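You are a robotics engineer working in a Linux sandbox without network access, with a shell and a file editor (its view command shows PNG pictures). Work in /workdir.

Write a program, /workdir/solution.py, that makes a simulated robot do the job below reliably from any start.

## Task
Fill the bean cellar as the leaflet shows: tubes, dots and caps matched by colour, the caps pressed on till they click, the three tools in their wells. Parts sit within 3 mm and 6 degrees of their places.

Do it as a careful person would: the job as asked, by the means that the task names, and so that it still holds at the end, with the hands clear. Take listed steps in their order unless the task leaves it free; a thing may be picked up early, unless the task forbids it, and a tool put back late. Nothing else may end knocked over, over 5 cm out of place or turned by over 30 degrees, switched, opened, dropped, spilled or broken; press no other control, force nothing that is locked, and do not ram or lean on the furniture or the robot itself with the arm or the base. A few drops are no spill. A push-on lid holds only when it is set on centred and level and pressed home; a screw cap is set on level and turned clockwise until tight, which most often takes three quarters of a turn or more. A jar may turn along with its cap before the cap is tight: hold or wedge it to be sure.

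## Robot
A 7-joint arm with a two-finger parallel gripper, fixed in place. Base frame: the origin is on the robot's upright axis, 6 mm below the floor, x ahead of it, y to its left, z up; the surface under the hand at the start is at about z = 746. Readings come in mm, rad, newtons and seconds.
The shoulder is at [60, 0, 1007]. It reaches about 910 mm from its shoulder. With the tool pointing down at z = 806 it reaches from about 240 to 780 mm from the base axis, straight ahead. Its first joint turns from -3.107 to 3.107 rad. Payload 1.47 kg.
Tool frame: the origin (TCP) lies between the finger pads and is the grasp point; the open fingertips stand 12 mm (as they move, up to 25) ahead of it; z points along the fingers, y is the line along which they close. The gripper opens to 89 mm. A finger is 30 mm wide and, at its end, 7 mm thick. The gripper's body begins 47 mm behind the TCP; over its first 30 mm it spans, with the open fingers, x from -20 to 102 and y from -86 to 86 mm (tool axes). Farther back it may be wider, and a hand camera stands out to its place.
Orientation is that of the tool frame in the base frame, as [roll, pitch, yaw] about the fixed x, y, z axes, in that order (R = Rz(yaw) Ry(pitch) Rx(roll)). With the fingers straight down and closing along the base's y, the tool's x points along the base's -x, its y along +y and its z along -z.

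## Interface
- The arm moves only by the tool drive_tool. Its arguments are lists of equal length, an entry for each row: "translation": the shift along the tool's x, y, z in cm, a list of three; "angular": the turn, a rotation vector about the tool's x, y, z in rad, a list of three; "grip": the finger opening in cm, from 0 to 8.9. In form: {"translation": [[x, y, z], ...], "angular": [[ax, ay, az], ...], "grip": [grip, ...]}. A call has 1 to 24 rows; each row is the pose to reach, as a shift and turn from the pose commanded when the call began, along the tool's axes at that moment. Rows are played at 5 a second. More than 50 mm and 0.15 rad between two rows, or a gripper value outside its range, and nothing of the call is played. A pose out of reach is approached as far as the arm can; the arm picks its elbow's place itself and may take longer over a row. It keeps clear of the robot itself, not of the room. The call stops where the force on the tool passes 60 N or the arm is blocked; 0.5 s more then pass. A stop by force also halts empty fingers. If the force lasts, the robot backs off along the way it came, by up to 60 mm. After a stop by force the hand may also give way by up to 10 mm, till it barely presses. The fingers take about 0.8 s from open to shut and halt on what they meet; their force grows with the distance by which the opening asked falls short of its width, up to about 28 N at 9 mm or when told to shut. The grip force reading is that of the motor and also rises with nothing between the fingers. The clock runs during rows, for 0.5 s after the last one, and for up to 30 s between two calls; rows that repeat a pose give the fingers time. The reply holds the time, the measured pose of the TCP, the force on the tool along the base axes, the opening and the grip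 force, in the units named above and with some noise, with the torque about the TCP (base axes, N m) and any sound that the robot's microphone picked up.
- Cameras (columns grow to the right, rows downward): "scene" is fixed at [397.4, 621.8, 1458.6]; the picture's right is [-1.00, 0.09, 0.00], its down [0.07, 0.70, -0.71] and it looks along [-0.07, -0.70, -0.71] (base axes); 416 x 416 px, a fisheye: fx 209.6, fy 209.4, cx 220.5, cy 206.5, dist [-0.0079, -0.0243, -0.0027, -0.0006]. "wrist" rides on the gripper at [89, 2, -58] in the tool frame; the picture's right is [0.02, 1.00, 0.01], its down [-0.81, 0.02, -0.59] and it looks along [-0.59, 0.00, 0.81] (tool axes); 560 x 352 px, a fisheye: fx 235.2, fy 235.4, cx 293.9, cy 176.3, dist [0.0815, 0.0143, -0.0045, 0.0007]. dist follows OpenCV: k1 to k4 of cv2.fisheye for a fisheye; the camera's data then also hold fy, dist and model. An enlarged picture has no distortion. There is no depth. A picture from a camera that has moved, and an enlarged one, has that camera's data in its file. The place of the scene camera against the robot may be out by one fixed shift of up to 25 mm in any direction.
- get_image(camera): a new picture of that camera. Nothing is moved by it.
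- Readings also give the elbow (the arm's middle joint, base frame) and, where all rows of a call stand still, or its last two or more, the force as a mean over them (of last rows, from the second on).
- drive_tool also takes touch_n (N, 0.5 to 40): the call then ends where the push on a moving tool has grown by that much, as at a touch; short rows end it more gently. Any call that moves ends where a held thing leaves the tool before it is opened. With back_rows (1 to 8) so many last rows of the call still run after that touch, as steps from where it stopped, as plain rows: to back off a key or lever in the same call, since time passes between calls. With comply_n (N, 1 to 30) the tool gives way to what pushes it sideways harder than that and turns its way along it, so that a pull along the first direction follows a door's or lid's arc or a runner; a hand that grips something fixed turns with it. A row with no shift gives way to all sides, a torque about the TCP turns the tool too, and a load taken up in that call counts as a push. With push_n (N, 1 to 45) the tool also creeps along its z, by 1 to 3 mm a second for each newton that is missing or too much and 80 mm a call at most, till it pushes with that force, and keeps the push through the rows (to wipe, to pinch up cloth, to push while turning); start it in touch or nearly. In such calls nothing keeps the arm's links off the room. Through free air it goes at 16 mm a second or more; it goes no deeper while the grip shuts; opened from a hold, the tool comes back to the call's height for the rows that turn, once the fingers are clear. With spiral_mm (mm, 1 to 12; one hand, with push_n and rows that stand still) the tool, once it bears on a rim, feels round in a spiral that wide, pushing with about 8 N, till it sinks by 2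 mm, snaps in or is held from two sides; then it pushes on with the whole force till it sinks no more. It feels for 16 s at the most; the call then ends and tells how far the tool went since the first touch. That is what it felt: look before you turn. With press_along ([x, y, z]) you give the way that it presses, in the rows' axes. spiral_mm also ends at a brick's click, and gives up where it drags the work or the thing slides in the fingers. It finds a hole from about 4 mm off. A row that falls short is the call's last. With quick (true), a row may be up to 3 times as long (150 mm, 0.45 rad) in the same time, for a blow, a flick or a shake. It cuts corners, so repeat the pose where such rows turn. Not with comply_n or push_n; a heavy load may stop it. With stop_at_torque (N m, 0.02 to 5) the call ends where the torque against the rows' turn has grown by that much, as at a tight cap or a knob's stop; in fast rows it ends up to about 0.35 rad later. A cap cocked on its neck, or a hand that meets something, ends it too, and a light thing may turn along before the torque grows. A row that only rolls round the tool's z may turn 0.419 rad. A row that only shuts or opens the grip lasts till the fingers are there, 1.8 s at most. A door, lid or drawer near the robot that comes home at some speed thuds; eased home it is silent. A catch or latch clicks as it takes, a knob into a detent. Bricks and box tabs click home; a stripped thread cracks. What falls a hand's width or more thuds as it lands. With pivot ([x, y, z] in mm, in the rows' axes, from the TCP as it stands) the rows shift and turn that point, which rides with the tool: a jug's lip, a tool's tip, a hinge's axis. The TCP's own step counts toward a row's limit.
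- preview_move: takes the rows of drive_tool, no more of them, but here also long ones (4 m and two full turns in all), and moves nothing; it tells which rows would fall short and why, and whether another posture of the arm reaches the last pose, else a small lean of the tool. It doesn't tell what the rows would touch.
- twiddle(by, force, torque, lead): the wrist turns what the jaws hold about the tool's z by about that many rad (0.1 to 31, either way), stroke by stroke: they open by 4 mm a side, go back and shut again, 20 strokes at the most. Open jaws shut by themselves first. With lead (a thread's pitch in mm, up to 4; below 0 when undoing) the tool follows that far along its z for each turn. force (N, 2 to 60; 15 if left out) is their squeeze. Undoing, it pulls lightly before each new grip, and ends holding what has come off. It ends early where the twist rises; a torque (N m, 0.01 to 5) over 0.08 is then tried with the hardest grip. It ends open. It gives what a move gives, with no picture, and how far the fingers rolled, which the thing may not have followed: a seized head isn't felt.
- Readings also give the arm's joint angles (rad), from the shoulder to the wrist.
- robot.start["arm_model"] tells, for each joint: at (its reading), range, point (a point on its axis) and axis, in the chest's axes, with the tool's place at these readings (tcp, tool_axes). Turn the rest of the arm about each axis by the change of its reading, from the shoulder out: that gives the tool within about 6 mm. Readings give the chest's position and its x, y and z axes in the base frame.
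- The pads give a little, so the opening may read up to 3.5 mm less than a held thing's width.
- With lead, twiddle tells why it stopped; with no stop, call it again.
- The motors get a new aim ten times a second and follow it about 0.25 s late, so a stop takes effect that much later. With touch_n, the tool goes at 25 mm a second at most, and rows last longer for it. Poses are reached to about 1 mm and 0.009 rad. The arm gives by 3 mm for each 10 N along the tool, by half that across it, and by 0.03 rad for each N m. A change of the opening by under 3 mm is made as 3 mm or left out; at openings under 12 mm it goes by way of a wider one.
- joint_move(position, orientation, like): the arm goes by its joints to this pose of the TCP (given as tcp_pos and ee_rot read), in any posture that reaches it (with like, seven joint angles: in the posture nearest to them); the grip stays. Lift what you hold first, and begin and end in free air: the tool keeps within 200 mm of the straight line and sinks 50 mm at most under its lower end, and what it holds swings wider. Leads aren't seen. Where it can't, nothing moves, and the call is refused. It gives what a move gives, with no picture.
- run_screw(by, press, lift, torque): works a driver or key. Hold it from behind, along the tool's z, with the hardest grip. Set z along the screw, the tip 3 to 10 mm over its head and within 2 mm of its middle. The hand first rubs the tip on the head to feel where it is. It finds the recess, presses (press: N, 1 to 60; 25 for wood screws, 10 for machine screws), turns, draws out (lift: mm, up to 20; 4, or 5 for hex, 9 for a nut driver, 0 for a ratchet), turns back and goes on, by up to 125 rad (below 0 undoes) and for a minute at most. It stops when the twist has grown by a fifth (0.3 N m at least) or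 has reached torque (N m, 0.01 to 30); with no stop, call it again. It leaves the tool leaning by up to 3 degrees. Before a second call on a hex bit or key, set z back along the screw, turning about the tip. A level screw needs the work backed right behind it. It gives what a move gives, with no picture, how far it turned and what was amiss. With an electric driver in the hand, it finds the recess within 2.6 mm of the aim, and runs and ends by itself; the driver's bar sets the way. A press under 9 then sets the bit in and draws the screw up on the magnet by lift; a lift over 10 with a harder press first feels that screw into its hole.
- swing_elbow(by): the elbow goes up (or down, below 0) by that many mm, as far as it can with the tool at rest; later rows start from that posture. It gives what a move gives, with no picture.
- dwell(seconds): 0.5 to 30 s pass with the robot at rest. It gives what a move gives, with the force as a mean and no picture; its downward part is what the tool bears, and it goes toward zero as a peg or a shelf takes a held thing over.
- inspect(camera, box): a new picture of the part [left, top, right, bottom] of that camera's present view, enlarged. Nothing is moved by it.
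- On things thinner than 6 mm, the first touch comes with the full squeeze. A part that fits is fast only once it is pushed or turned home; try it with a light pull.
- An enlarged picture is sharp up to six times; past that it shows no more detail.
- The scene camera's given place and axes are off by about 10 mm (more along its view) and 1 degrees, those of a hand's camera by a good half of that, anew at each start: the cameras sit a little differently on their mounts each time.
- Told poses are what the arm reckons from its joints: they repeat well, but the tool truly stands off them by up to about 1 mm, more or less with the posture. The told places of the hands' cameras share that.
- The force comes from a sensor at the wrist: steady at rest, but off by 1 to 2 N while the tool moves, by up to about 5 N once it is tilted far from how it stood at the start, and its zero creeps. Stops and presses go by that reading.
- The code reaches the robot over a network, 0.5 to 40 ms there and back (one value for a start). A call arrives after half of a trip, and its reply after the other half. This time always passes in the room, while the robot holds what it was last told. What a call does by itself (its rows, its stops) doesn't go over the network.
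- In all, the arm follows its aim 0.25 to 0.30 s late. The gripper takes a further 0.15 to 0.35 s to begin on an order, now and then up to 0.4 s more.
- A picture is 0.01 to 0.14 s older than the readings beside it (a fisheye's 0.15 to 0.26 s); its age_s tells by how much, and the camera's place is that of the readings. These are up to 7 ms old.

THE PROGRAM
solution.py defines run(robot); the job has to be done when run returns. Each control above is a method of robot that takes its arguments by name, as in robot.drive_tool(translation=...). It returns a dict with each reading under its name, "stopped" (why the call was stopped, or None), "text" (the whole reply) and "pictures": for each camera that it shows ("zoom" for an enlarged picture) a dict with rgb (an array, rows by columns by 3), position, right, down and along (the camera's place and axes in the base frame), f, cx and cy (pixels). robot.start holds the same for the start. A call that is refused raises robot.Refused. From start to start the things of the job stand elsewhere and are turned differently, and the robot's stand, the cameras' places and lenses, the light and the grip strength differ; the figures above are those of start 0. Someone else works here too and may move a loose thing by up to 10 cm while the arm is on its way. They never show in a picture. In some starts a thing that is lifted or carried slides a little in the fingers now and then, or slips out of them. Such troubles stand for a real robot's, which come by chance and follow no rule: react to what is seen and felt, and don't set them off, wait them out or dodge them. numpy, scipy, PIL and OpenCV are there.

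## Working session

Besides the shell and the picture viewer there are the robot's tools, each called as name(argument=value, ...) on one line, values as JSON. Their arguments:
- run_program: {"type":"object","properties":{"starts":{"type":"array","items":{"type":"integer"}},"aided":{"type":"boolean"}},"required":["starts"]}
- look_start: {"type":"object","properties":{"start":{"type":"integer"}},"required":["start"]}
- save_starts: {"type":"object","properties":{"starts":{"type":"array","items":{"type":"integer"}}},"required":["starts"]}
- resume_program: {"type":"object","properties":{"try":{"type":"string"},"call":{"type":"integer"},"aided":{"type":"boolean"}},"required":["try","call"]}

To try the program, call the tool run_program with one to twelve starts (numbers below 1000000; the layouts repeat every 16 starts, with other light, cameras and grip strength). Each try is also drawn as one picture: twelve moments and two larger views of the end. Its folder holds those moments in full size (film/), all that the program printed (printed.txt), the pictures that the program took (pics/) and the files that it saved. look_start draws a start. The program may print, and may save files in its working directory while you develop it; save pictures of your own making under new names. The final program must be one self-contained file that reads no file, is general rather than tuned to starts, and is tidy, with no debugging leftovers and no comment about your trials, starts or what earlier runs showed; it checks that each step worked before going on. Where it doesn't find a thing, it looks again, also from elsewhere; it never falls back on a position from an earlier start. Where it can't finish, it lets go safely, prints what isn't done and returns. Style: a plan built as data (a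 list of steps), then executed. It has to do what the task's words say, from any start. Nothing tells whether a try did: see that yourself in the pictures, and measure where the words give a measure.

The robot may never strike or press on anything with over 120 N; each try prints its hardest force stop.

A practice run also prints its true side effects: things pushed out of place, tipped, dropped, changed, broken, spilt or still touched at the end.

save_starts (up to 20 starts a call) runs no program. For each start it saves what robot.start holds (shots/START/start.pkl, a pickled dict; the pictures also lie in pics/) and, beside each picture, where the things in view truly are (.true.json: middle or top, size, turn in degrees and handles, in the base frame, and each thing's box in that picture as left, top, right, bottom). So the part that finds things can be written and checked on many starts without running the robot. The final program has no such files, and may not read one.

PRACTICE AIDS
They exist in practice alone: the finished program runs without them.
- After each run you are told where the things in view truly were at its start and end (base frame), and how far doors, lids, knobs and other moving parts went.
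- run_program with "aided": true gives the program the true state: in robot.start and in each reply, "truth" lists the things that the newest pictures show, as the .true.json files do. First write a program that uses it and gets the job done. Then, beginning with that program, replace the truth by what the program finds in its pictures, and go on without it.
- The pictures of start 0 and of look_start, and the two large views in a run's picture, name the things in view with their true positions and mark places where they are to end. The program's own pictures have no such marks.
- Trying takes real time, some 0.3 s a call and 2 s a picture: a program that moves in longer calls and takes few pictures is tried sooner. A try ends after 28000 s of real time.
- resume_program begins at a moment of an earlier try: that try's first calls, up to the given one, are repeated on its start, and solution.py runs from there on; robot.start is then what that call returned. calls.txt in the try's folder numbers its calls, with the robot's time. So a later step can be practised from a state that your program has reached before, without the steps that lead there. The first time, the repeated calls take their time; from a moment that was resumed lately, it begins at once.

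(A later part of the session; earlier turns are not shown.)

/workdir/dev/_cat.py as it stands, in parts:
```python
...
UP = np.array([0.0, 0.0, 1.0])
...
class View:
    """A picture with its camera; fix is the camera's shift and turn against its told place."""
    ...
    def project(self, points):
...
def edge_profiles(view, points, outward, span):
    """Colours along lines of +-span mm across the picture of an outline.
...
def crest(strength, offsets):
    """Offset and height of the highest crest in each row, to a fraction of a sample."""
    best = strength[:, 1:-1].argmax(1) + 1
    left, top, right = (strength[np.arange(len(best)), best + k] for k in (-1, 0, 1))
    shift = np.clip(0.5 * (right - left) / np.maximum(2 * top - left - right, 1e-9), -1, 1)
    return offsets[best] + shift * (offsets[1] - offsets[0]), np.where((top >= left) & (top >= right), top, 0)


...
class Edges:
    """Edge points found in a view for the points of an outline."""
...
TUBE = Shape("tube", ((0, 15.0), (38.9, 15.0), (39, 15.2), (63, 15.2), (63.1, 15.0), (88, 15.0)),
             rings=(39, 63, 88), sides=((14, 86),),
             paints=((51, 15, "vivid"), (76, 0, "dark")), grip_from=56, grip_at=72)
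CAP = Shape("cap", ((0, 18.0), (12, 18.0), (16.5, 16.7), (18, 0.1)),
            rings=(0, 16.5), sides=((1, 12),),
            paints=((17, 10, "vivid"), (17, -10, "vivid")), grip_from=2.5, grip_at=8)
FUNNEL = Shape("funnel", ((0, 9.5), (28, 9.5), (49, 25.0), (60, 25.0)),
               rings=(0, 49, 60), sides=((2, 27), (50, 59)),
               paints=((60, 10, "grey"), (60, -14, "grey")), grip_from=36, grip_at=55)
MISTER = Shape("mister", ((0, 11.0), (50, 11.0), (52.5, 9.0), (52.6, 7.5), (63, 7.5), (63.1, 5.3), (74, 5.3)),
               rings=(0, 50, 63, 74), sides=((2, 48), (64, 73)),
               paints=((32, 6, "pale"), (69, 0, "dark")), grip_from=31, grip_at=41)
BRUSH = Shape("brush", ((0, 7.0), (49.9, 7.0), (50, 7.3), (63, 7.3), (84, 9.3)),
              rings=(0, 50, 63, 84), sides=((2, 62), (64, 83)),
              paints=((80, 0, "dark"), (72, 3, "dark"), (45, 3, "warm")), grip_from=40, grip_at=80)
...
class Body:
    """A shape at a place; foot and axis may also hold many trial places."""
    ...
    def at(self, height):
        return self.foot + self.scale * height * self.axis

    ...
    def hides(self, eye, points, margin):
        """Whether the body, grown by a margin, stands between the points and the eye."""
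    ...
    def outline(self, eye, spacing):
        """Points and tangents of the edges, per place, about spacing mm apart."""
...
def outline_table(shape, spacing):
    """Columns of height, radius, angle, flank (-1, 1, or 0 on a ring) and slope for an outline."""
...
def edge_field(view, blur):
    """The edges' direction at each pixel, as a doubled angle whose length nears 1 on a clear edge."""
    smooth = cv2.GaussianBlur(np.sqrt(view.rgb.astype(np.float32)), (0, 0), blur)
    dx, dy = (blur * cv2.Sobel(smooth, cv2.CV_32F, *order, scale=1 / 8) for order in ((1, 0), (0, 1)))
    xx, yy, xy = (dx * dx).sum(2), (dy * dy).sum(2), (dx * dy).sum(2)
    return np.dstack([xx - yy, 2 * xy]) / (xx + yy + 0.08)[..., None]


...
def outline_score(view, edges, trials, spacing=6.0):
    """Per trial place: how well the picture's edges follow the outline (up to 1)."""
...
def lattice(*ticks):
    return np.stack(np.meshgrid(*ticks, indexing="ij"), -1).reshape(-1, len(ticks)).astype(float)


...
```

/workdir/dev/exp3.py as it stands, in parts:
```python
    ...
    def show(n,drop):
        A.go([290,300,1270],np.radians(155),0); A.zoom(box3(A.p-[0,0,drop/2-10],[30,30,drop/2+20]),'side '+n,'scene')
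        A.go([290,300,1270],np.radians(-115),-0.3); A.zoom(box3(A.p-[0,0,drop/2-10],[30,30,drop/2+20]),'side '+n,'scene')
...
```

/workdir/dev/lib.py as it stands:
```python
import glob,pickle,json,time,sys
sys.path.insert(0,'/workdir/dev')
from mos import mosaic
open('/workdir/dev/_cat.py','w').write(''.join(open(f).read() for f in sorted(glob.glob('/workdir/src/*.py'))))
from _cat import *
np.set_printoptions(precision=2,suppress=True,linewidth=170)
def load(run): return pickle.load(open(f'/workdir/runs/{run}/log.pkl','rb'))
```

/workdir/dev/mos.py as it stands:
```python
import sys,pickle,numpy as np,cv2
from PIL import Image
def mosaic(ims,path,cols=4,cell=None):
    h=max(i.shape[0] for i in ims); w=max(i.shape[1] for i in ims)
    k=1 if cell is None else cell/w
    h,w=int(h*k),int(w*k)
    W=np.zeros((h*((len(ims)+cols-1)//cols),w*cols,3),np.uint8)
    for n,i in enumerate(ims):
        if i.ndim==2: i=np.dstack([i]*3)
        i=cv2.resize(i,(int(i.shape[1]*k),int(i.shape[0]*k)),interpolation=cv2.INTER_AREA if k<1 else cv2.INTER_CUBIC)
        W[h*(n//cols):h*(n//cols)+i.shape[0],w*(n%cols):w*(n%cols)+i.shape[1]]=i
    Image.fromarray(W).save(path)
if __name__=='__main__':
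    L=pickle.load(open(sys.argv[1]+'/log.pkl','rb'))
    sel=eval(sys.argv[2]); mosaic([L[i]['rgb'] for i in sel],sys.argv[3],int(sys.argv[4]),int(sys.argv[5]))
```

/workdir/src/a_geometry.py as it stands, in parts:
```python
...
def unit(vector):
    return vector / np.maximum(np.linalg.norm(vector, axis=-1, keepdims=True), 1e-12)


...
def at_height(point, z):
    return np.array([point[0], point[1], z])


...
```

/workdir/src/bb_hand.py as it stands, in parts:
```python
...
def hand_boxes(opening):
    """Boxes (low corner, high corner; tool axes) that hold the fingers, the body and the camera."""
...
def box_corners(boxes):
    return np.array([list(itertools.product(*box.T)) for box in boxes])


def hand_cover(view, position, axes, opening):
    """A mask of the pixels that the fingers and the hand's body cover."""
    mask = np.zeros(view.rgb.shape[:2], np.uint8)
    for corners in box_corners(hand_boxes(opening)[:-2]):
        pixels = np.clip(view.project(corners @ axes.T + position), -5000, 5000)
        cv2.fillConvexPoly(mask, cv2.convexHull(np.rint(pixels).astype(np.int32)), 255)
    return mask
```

View /workdir/pics/a.png

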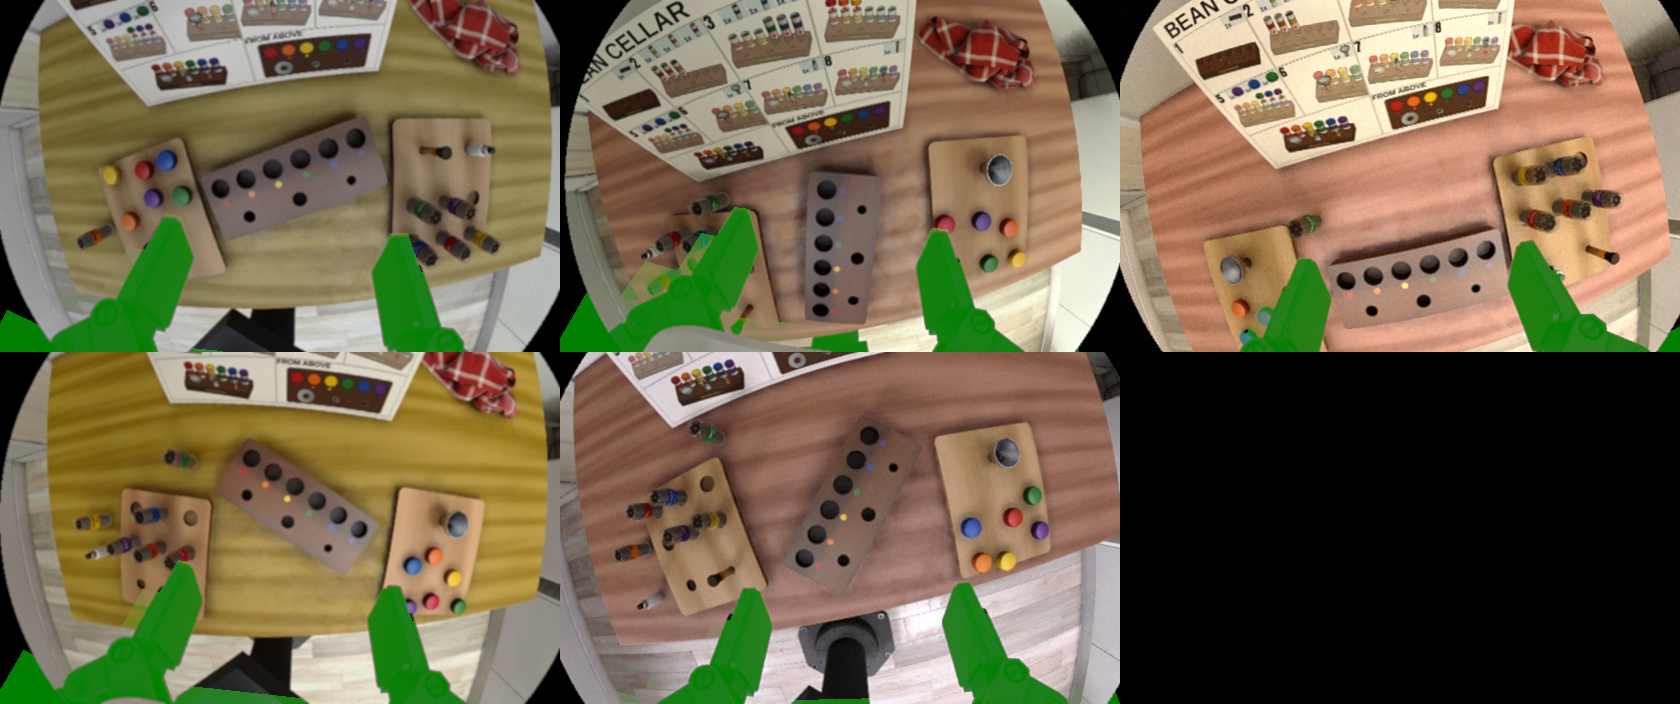

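```bash
cd /workdir; python3 - <<'EOF'
s=open('src/bb_hand.py').read()
s=s.replace("box_corners(hand_boxes(opening)[:-2])","box_corners(hand_boxes(opening)[[0, 1, 2, 4, 5, 6]])").replace("the fingers and the hand's body cover","the fingers cover")
s+='''def box_distance(points, boxes):
    """Each point's distance from the nearest box, below 0 inside it."""
    outside = np.maximum(boxes[:, 0] - points[..., None, :], points[..., None, :] - boxes[:, 1])
    return (np.linalg.norm(np.maximum(outside, 0), axis=-1) + np.minimum(outside.max(-1), 0)).min(-1)


def fingers_hide(view, points):
    """Whether a finger stands between the points and the camera."""
    position, axes, opening = view.picture["hand"]
    eye = (view.eye - position) @ axes
    ways = (points - view.eye) @ axes + 1e-9
    cuts = (hand_boxes(opening + 1.5)[:8] - eye) / ways[:, None, None]
    enter, leave = cuts.min(2).max(2), cuts.max(2).min(2)
    return np.any((enter < leave) & (enter > 0) & (enter < 1), 1)


'''
open('src/bb_hand.py','w').write(s)
EOF
cat > src/f_fit.py <<'EOF'
# ---------------------------------------------------------------- measuring parts


def nudged(body, frame, by):
    """The body shifted by[:3] along the frame's axes and leant by[3:] (degrees) about its x and y."""
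    by = np.asarray(by, float)
    axis = Rotation.from_rotvec(np.radians(by[..., 3:]) @ frame[:, :2].T).apply(body.axis)
    pivot = body.at(body.shape.grip_at) + by[..., :3] @ frame.T
    return replace(body, foot=pivot - body.scale * body.shape.grip_at * axis, axis=axis)


def body_edges(view, body, others, span):
    """Edges near the body's outline; also the number of outline points that should show."""
    points, tangents = (part[0] for part in body.outline(view.eye, 1.2))
    outward = unit(np.cross(tangents, view.eye - points))
    pixels, step, offsets, colours = edge_profiles(view, points, outward, span)
    slope = ndimage.gaussian_filter1d(np.sqrt(colours), 4.5 / span, axis=1, order=1) * 30 / span
    offset, height = crest(np.linalg.norm(slope, axis=2) * np.exp(-(offsets / span) ** 2), offsets)
    seen = np.all((pixels > 3) & (pixels < view.size - 4), 1)
    seen &= ~body.hides(view.eye, points, -0.25) & ~fingers_hide(view, points)
    for other in others:
        seen &= ~other.hides(view.eye, points, 1.0)
    along = unit(view.project(points + 0.1 * tangents) - pixels)
    return Edges(pixels + step * offset[:, None], along[:, ::-1] * (1, -1), seen & (height > 0.7)), seen.sum()


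def refine(view, body, frame, spread, start, others=()):
    """Fit a nudge of the body to the edges, each number kept near 0 within its spread.

    Returns the fitted body and the share of its outline that lies on an edge.
    """
    by = np.asarray(start, float)
    pixels_per_mm = view.focal[0] / np.linalg.norm(body.middle - view.eye)
    for span in (2.0, 1.2, 0.7):
        edges, expected = body_edges(view, nudged(body, frame, by), others, span)
        if edges.good.sum() < 20:
            return nudged(body, frame, by), 0.0

        def misfit(x):
            return edges.misfit(view, nudged(body, frame, x).outline(view.eye, 1.2)[0][0]) / pixels_per_mm

        def cost(x):
            error = misfit(x) / (0.2 * span)
            return np.concatenate([0.35 * np.sign(error) * np.sqrt(np.log1p(error ** 2)), x / spread])

        by = least_squares(cost, by, method="lm", diff_step=1e-4, max_nfev=90).x
    return nudged(body, frame, by), np.sum(np.abs(misfit(by)) < 0.3) / max(expected, 60)


def measure(view, body, frame, nudges, spread, others=()):
    """Try the nudges on the body, refine the best few and return the best fit with its share."""
    pixels_per_mm = view.focal[0] / np.linalg.norm(body.middle - view.eye)
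    scores = outline_score(view, edge_field(view, 0.6 * pixels_per_mm), nudged(body, frame, nudges), 3.5)
    fits = []
    for _ in range(3):
        start = nudges[scores.argmax()]
        scores[np.abs(nudges - start).max(1) < 2.5] = -1
        fits.append(refine(view, body, frame, spread, start + 1e-2, others))
    return max(fits, key=lambda fit: fit[1])


EOF
cat >> dev/lib.py <<'EOF'
KIND={'bean tube':TUBE,'tube cap':CAP,'funnel':FUNNEL,'mister':MISTER,'brush':BRUSH}
def kind(n):
    for k,s in KIND.items():
        if n.endswith(k): return s
def draw(v,body,text='',others=()):
    im=v.rgb.copy(); P=body.outline(v.eye,1.2)[0][0]; e,n=body_edges(v,body,others,.7); uv=v.project(P)
    seen=~body.hides(v.eye,P,-.25)&~fingers_hide(v,P); d=np.abs(np.sum((uv-e.pixels)*e.normals,1))*np.linalg.norm(body.middle-v.eye)/v.focal[0]
    for q,s,g,dd in zip(uv,seen,e.good,d):
        if s and np.abs(q).max()<5000: cv2.circle(im,(int(q[0]*8),int(q[1]*8)),11,(0,255,0) if g and dd<.3 else (255,0,255),-1,cv2.LINE_AA,3)
    cv2.putText(im,text,(4,24),0,.8,(0,0,255),2); return im
EOF
cat > dev/t5.py <<'EOF'
from lib import *
import collections
ims=[]; st=collections.defaultdict(list); out=[]
N=lattice(np.arange(-4.5,4.6,1.5),np.arange(-4.5,4.6,1.5),(-5,0,5),[0],[0])
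t0=time.time()
for run in ['005_start16','005_start19','005_start25','005_start12','005_start20']:
    L=load(run); T=L[0]['all']; fix,b=pickle.load(open(f'runs/{run}/cal.pkl','rb')); prev=None
    for p in L:
        sh=kind(p['tag'])
        if not sh: continue
        p['hand']=(p['tcp'],p['R'],p['width']); v=View(p,fix); t=T[p['tag']]
        lift=t['foot_top_z'][0]-T['bean cellar block']['foot_top_z'][0]; lift=min((0,5,16),key=lambda h:abs(h-lift))
        body=Body(sh,b.scale,at_height(t['centre'],b.table_z+lift*b.scale))
        f,share=measure(v,body,np.eye(3),N,np.array([10,10,10,.3,.3]))
        g,share2=refine(v,body,np.eye(3),np.array([10,10,.05,.3,.3]),np.r_[(f.foot-body.foot)[:2]-(f.foot-body.foot)[2]*(v.eye-f.middle)[:2]/(v.eye-f.middle)[2],0.01,0.01,0.01])
        st[sh.name].append([*((g.foot-body.foot)@p['R'])[:2],(f.foot-body.foot)[2],share,share2]); out.append((v,g))
        if run[-2:] in('19','12') and p['tag'][:3] in('ora','bea','gri') and prev==p['tag']: ims.append(draw(v,f,'%.2f'%share))
        prev=p['tag']
for k,a in st.items(): a=np.array(a); print(k,len(a),'mean',a.mean(0),'sd',a.std(0),'min',a.min(0))
print((time.time()-t0)/len(out)); mosaic(ims,'pics/a.png',5,336); pickle.dump(out,open('dev/fits.pkl','wb'))
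EOF
python3 dev/t5.py
```

```text
tube 58 mean [-0.85 -0.06 -1.59  0.83  0.78] sd [0.54 0.34 0.76 0.04 0.05] min [-2.03 -0.79 -3.54  0.73  0.7 ]
mister 10 mean [-0.6   0.11 -0.36  0.87  0.86] sd [0.28 0.62 0.66 0.04 0.04] min [-0.87 -0.65 -1.26  0.79  0.79]
brush 10 mean [-0.23  0.1   0.08  0.69  0.68] sd [0.38 0.22 0.4  0.03 0.04] min [-0.73 -0.28 -0.57  0.64  0.62]
cap 60 mean [-0.47  0.17 -3.49  0.92  0.67] sd [0.6  0.59 2.03 0.04 0.04] min [-1.65 -0.96 -5.44  0.78  0.48]
funnel 10 mean [-0.8  -0.14 -3.31  0.74  0.77] sd [0.56 0.35 1.06 0.05 0.1 ] min [-1.95 -0.64 -5.1   0.68  0.64]
0.30393105906409185
```

View /workdir/pics/a.png

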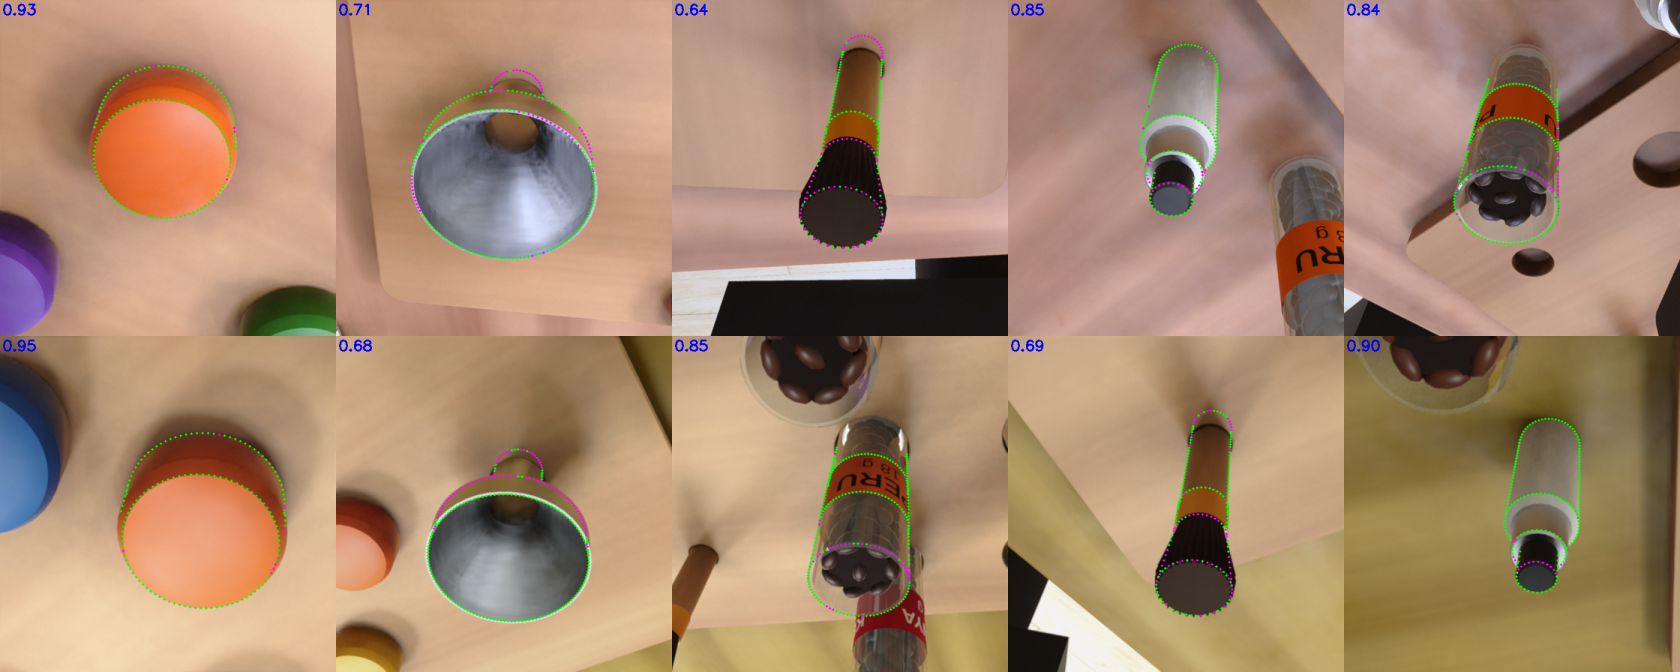

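```bash
cd /workdir; cat > dev/t6.py <<'EOF'
from lib import *
out=pickle.load(open('dev/fits.pkl','rb'))
truth=[]
for run in ['005_start16','005_start19','005_start25','005_start12','005_start20']:
    L=load(run); T=L[0]['all']; fix,b=pickle.load(open(f'runs/{run}/cal.pkl','rb')); off=b.top[:2]-T['bean cellar block']['centre'][:2]
    truth+=[T[p['tag']]['centre'][:2]+off*.8 for p in L if kind(p['tag'])]
for sh in KIND.values():
    items=[[v,replace(g,shape=sh,foot=at_height(t,g.foot[2]),axis=UP),t] for (v,g),t in zip(out,truth) if g.shape.name==sh.name]
    tab=outline_table(sh,1.2); h,r,a,side,sl=tab[...,0]
    el=np.zeros(len(h),int)
    for i,x in enumerate(sh.rings): el[(side==0)&(h==x)]=i
    for i,(lo,hi) in enumerate(sh.sides): el[(side!=0)&(h>=lo)&(h<=hi)]=len(sh.rings)+i
    ne=el.max()+1; tot=np.zeros((ne,2))
    for span in (2,2,1.5,1.2,1.2,1,1,.8,.8):
        rows=[];rhs=[]
        for k,(v,g,t) in enumerate(items):
            e,_=body_edges(v,g,(),span); ppm=v.focal[0]/np.linalg.norm(g.middle-v.eye); P=g.outline(v.eye,1.2)[0][0]
            m=e.misfit(v,P)/ppm; rad=unit((P-g.foot)*[1,1,0]); J=[(e.misfit(v,P+.01*d)/ppm-m)/.01 for d in (UP,rad,np.eye(3)[0],np.eye(3)[1])]
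            A=np.zeros((len(m),2*ne+len(items))); i=np.arange(len(m)); E=el[e.good]
            A[i,2*E]=J[0]*(side[e.good]==0);A[i,2*E+1]=J[1];A[:,2*ne+k//2*2]=J[2];A[:,2*ne+k//2*2+1]=J[3]
            w=1/np.sqrt(1+(m/(.25*span))**2); rows.append(A*w[:,None]); rhs.append(-m*w)
            A=np.zeros((2,A.shape[1])); A[0,2*ne+k//2*2]=A[1,2*ne+k//2*2+1]=1.5; rows.append(A); rhs.append(1.5*(t-g.foot[:2]))
        A=np.vstack(rows); x=np.linalg.solve(A.T@A+np.eye(A.shape[1])*.05,A.T@np.concatenate(rhs)); d=x[:2*ne].reshape(-1,2); tot+=d
        tab[0,:,0]+=d[el,0]; tab[1,:,0]+=d[el,1]
        for k,it in enumerate(items): it[1]=replace(it[1],foot=it[1].foot+np.r_[x[2*ne+k//2*2:][:2],0])
        if span==2:
            import _cat; old=Body.hides
    print(sh.name,[(('ring',sh.rings[i]) if i<len(sh.rings) else sh.sides[i-len(sh.rings)],tot[i].round(2).tolist(),int(np.count_nonzero(A[:,2*i+1])/len(items))) for i in range(ne)])
EOF
python3 dev/t6.py
```

```text
tube [(('ring', 39), [1.05, -0.05], 39), (('ring', 63), [1.07, 0.07], 41), (('ring', 88), [0.78, -1.08], 77), ((14, 86), [0.0, -0.03], 79)]
cap [(('ring', 0), [0.09, -0.09], 45), (('ring', 16.5), [-0.03, -0.46], 87), ((1, 12), [0.0, -0.18], 12)]
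funnel [(('ring', 0), [-1.21, -1.05], 0), (('ring', 49), [1.03, -0.14], 56), (('ring', 60), [0.43, -0.83], 130), ((2, 27), [0.0, 0.01], 2), ((50, 59), [0.0, -0.85], 2)]
mister [(('ring', 0), [2.03, 0.12], 29), (('ring', 50), [-0.08, 0.03], 42), (('ring', 63), [1.01, -0.07], 29), (('ring', 74), [0.15, -0.39], 27), ((2, 48), [0.0, 0.07], 49), ((64, 73), [0.0, 0.12], 10)]
brush [(('ring', 0), [-2.81, -1.56], 1), (('ring', 50), [0.47, 0.24], 23), (('ring', 63), [-1.52, -0.33], 17), (('ring', 84), [0.16, -0.03], 48), ((2, 62), [0.0, -0.01], 63), ((64, 83), [0.0, 0.68], 20)]
```

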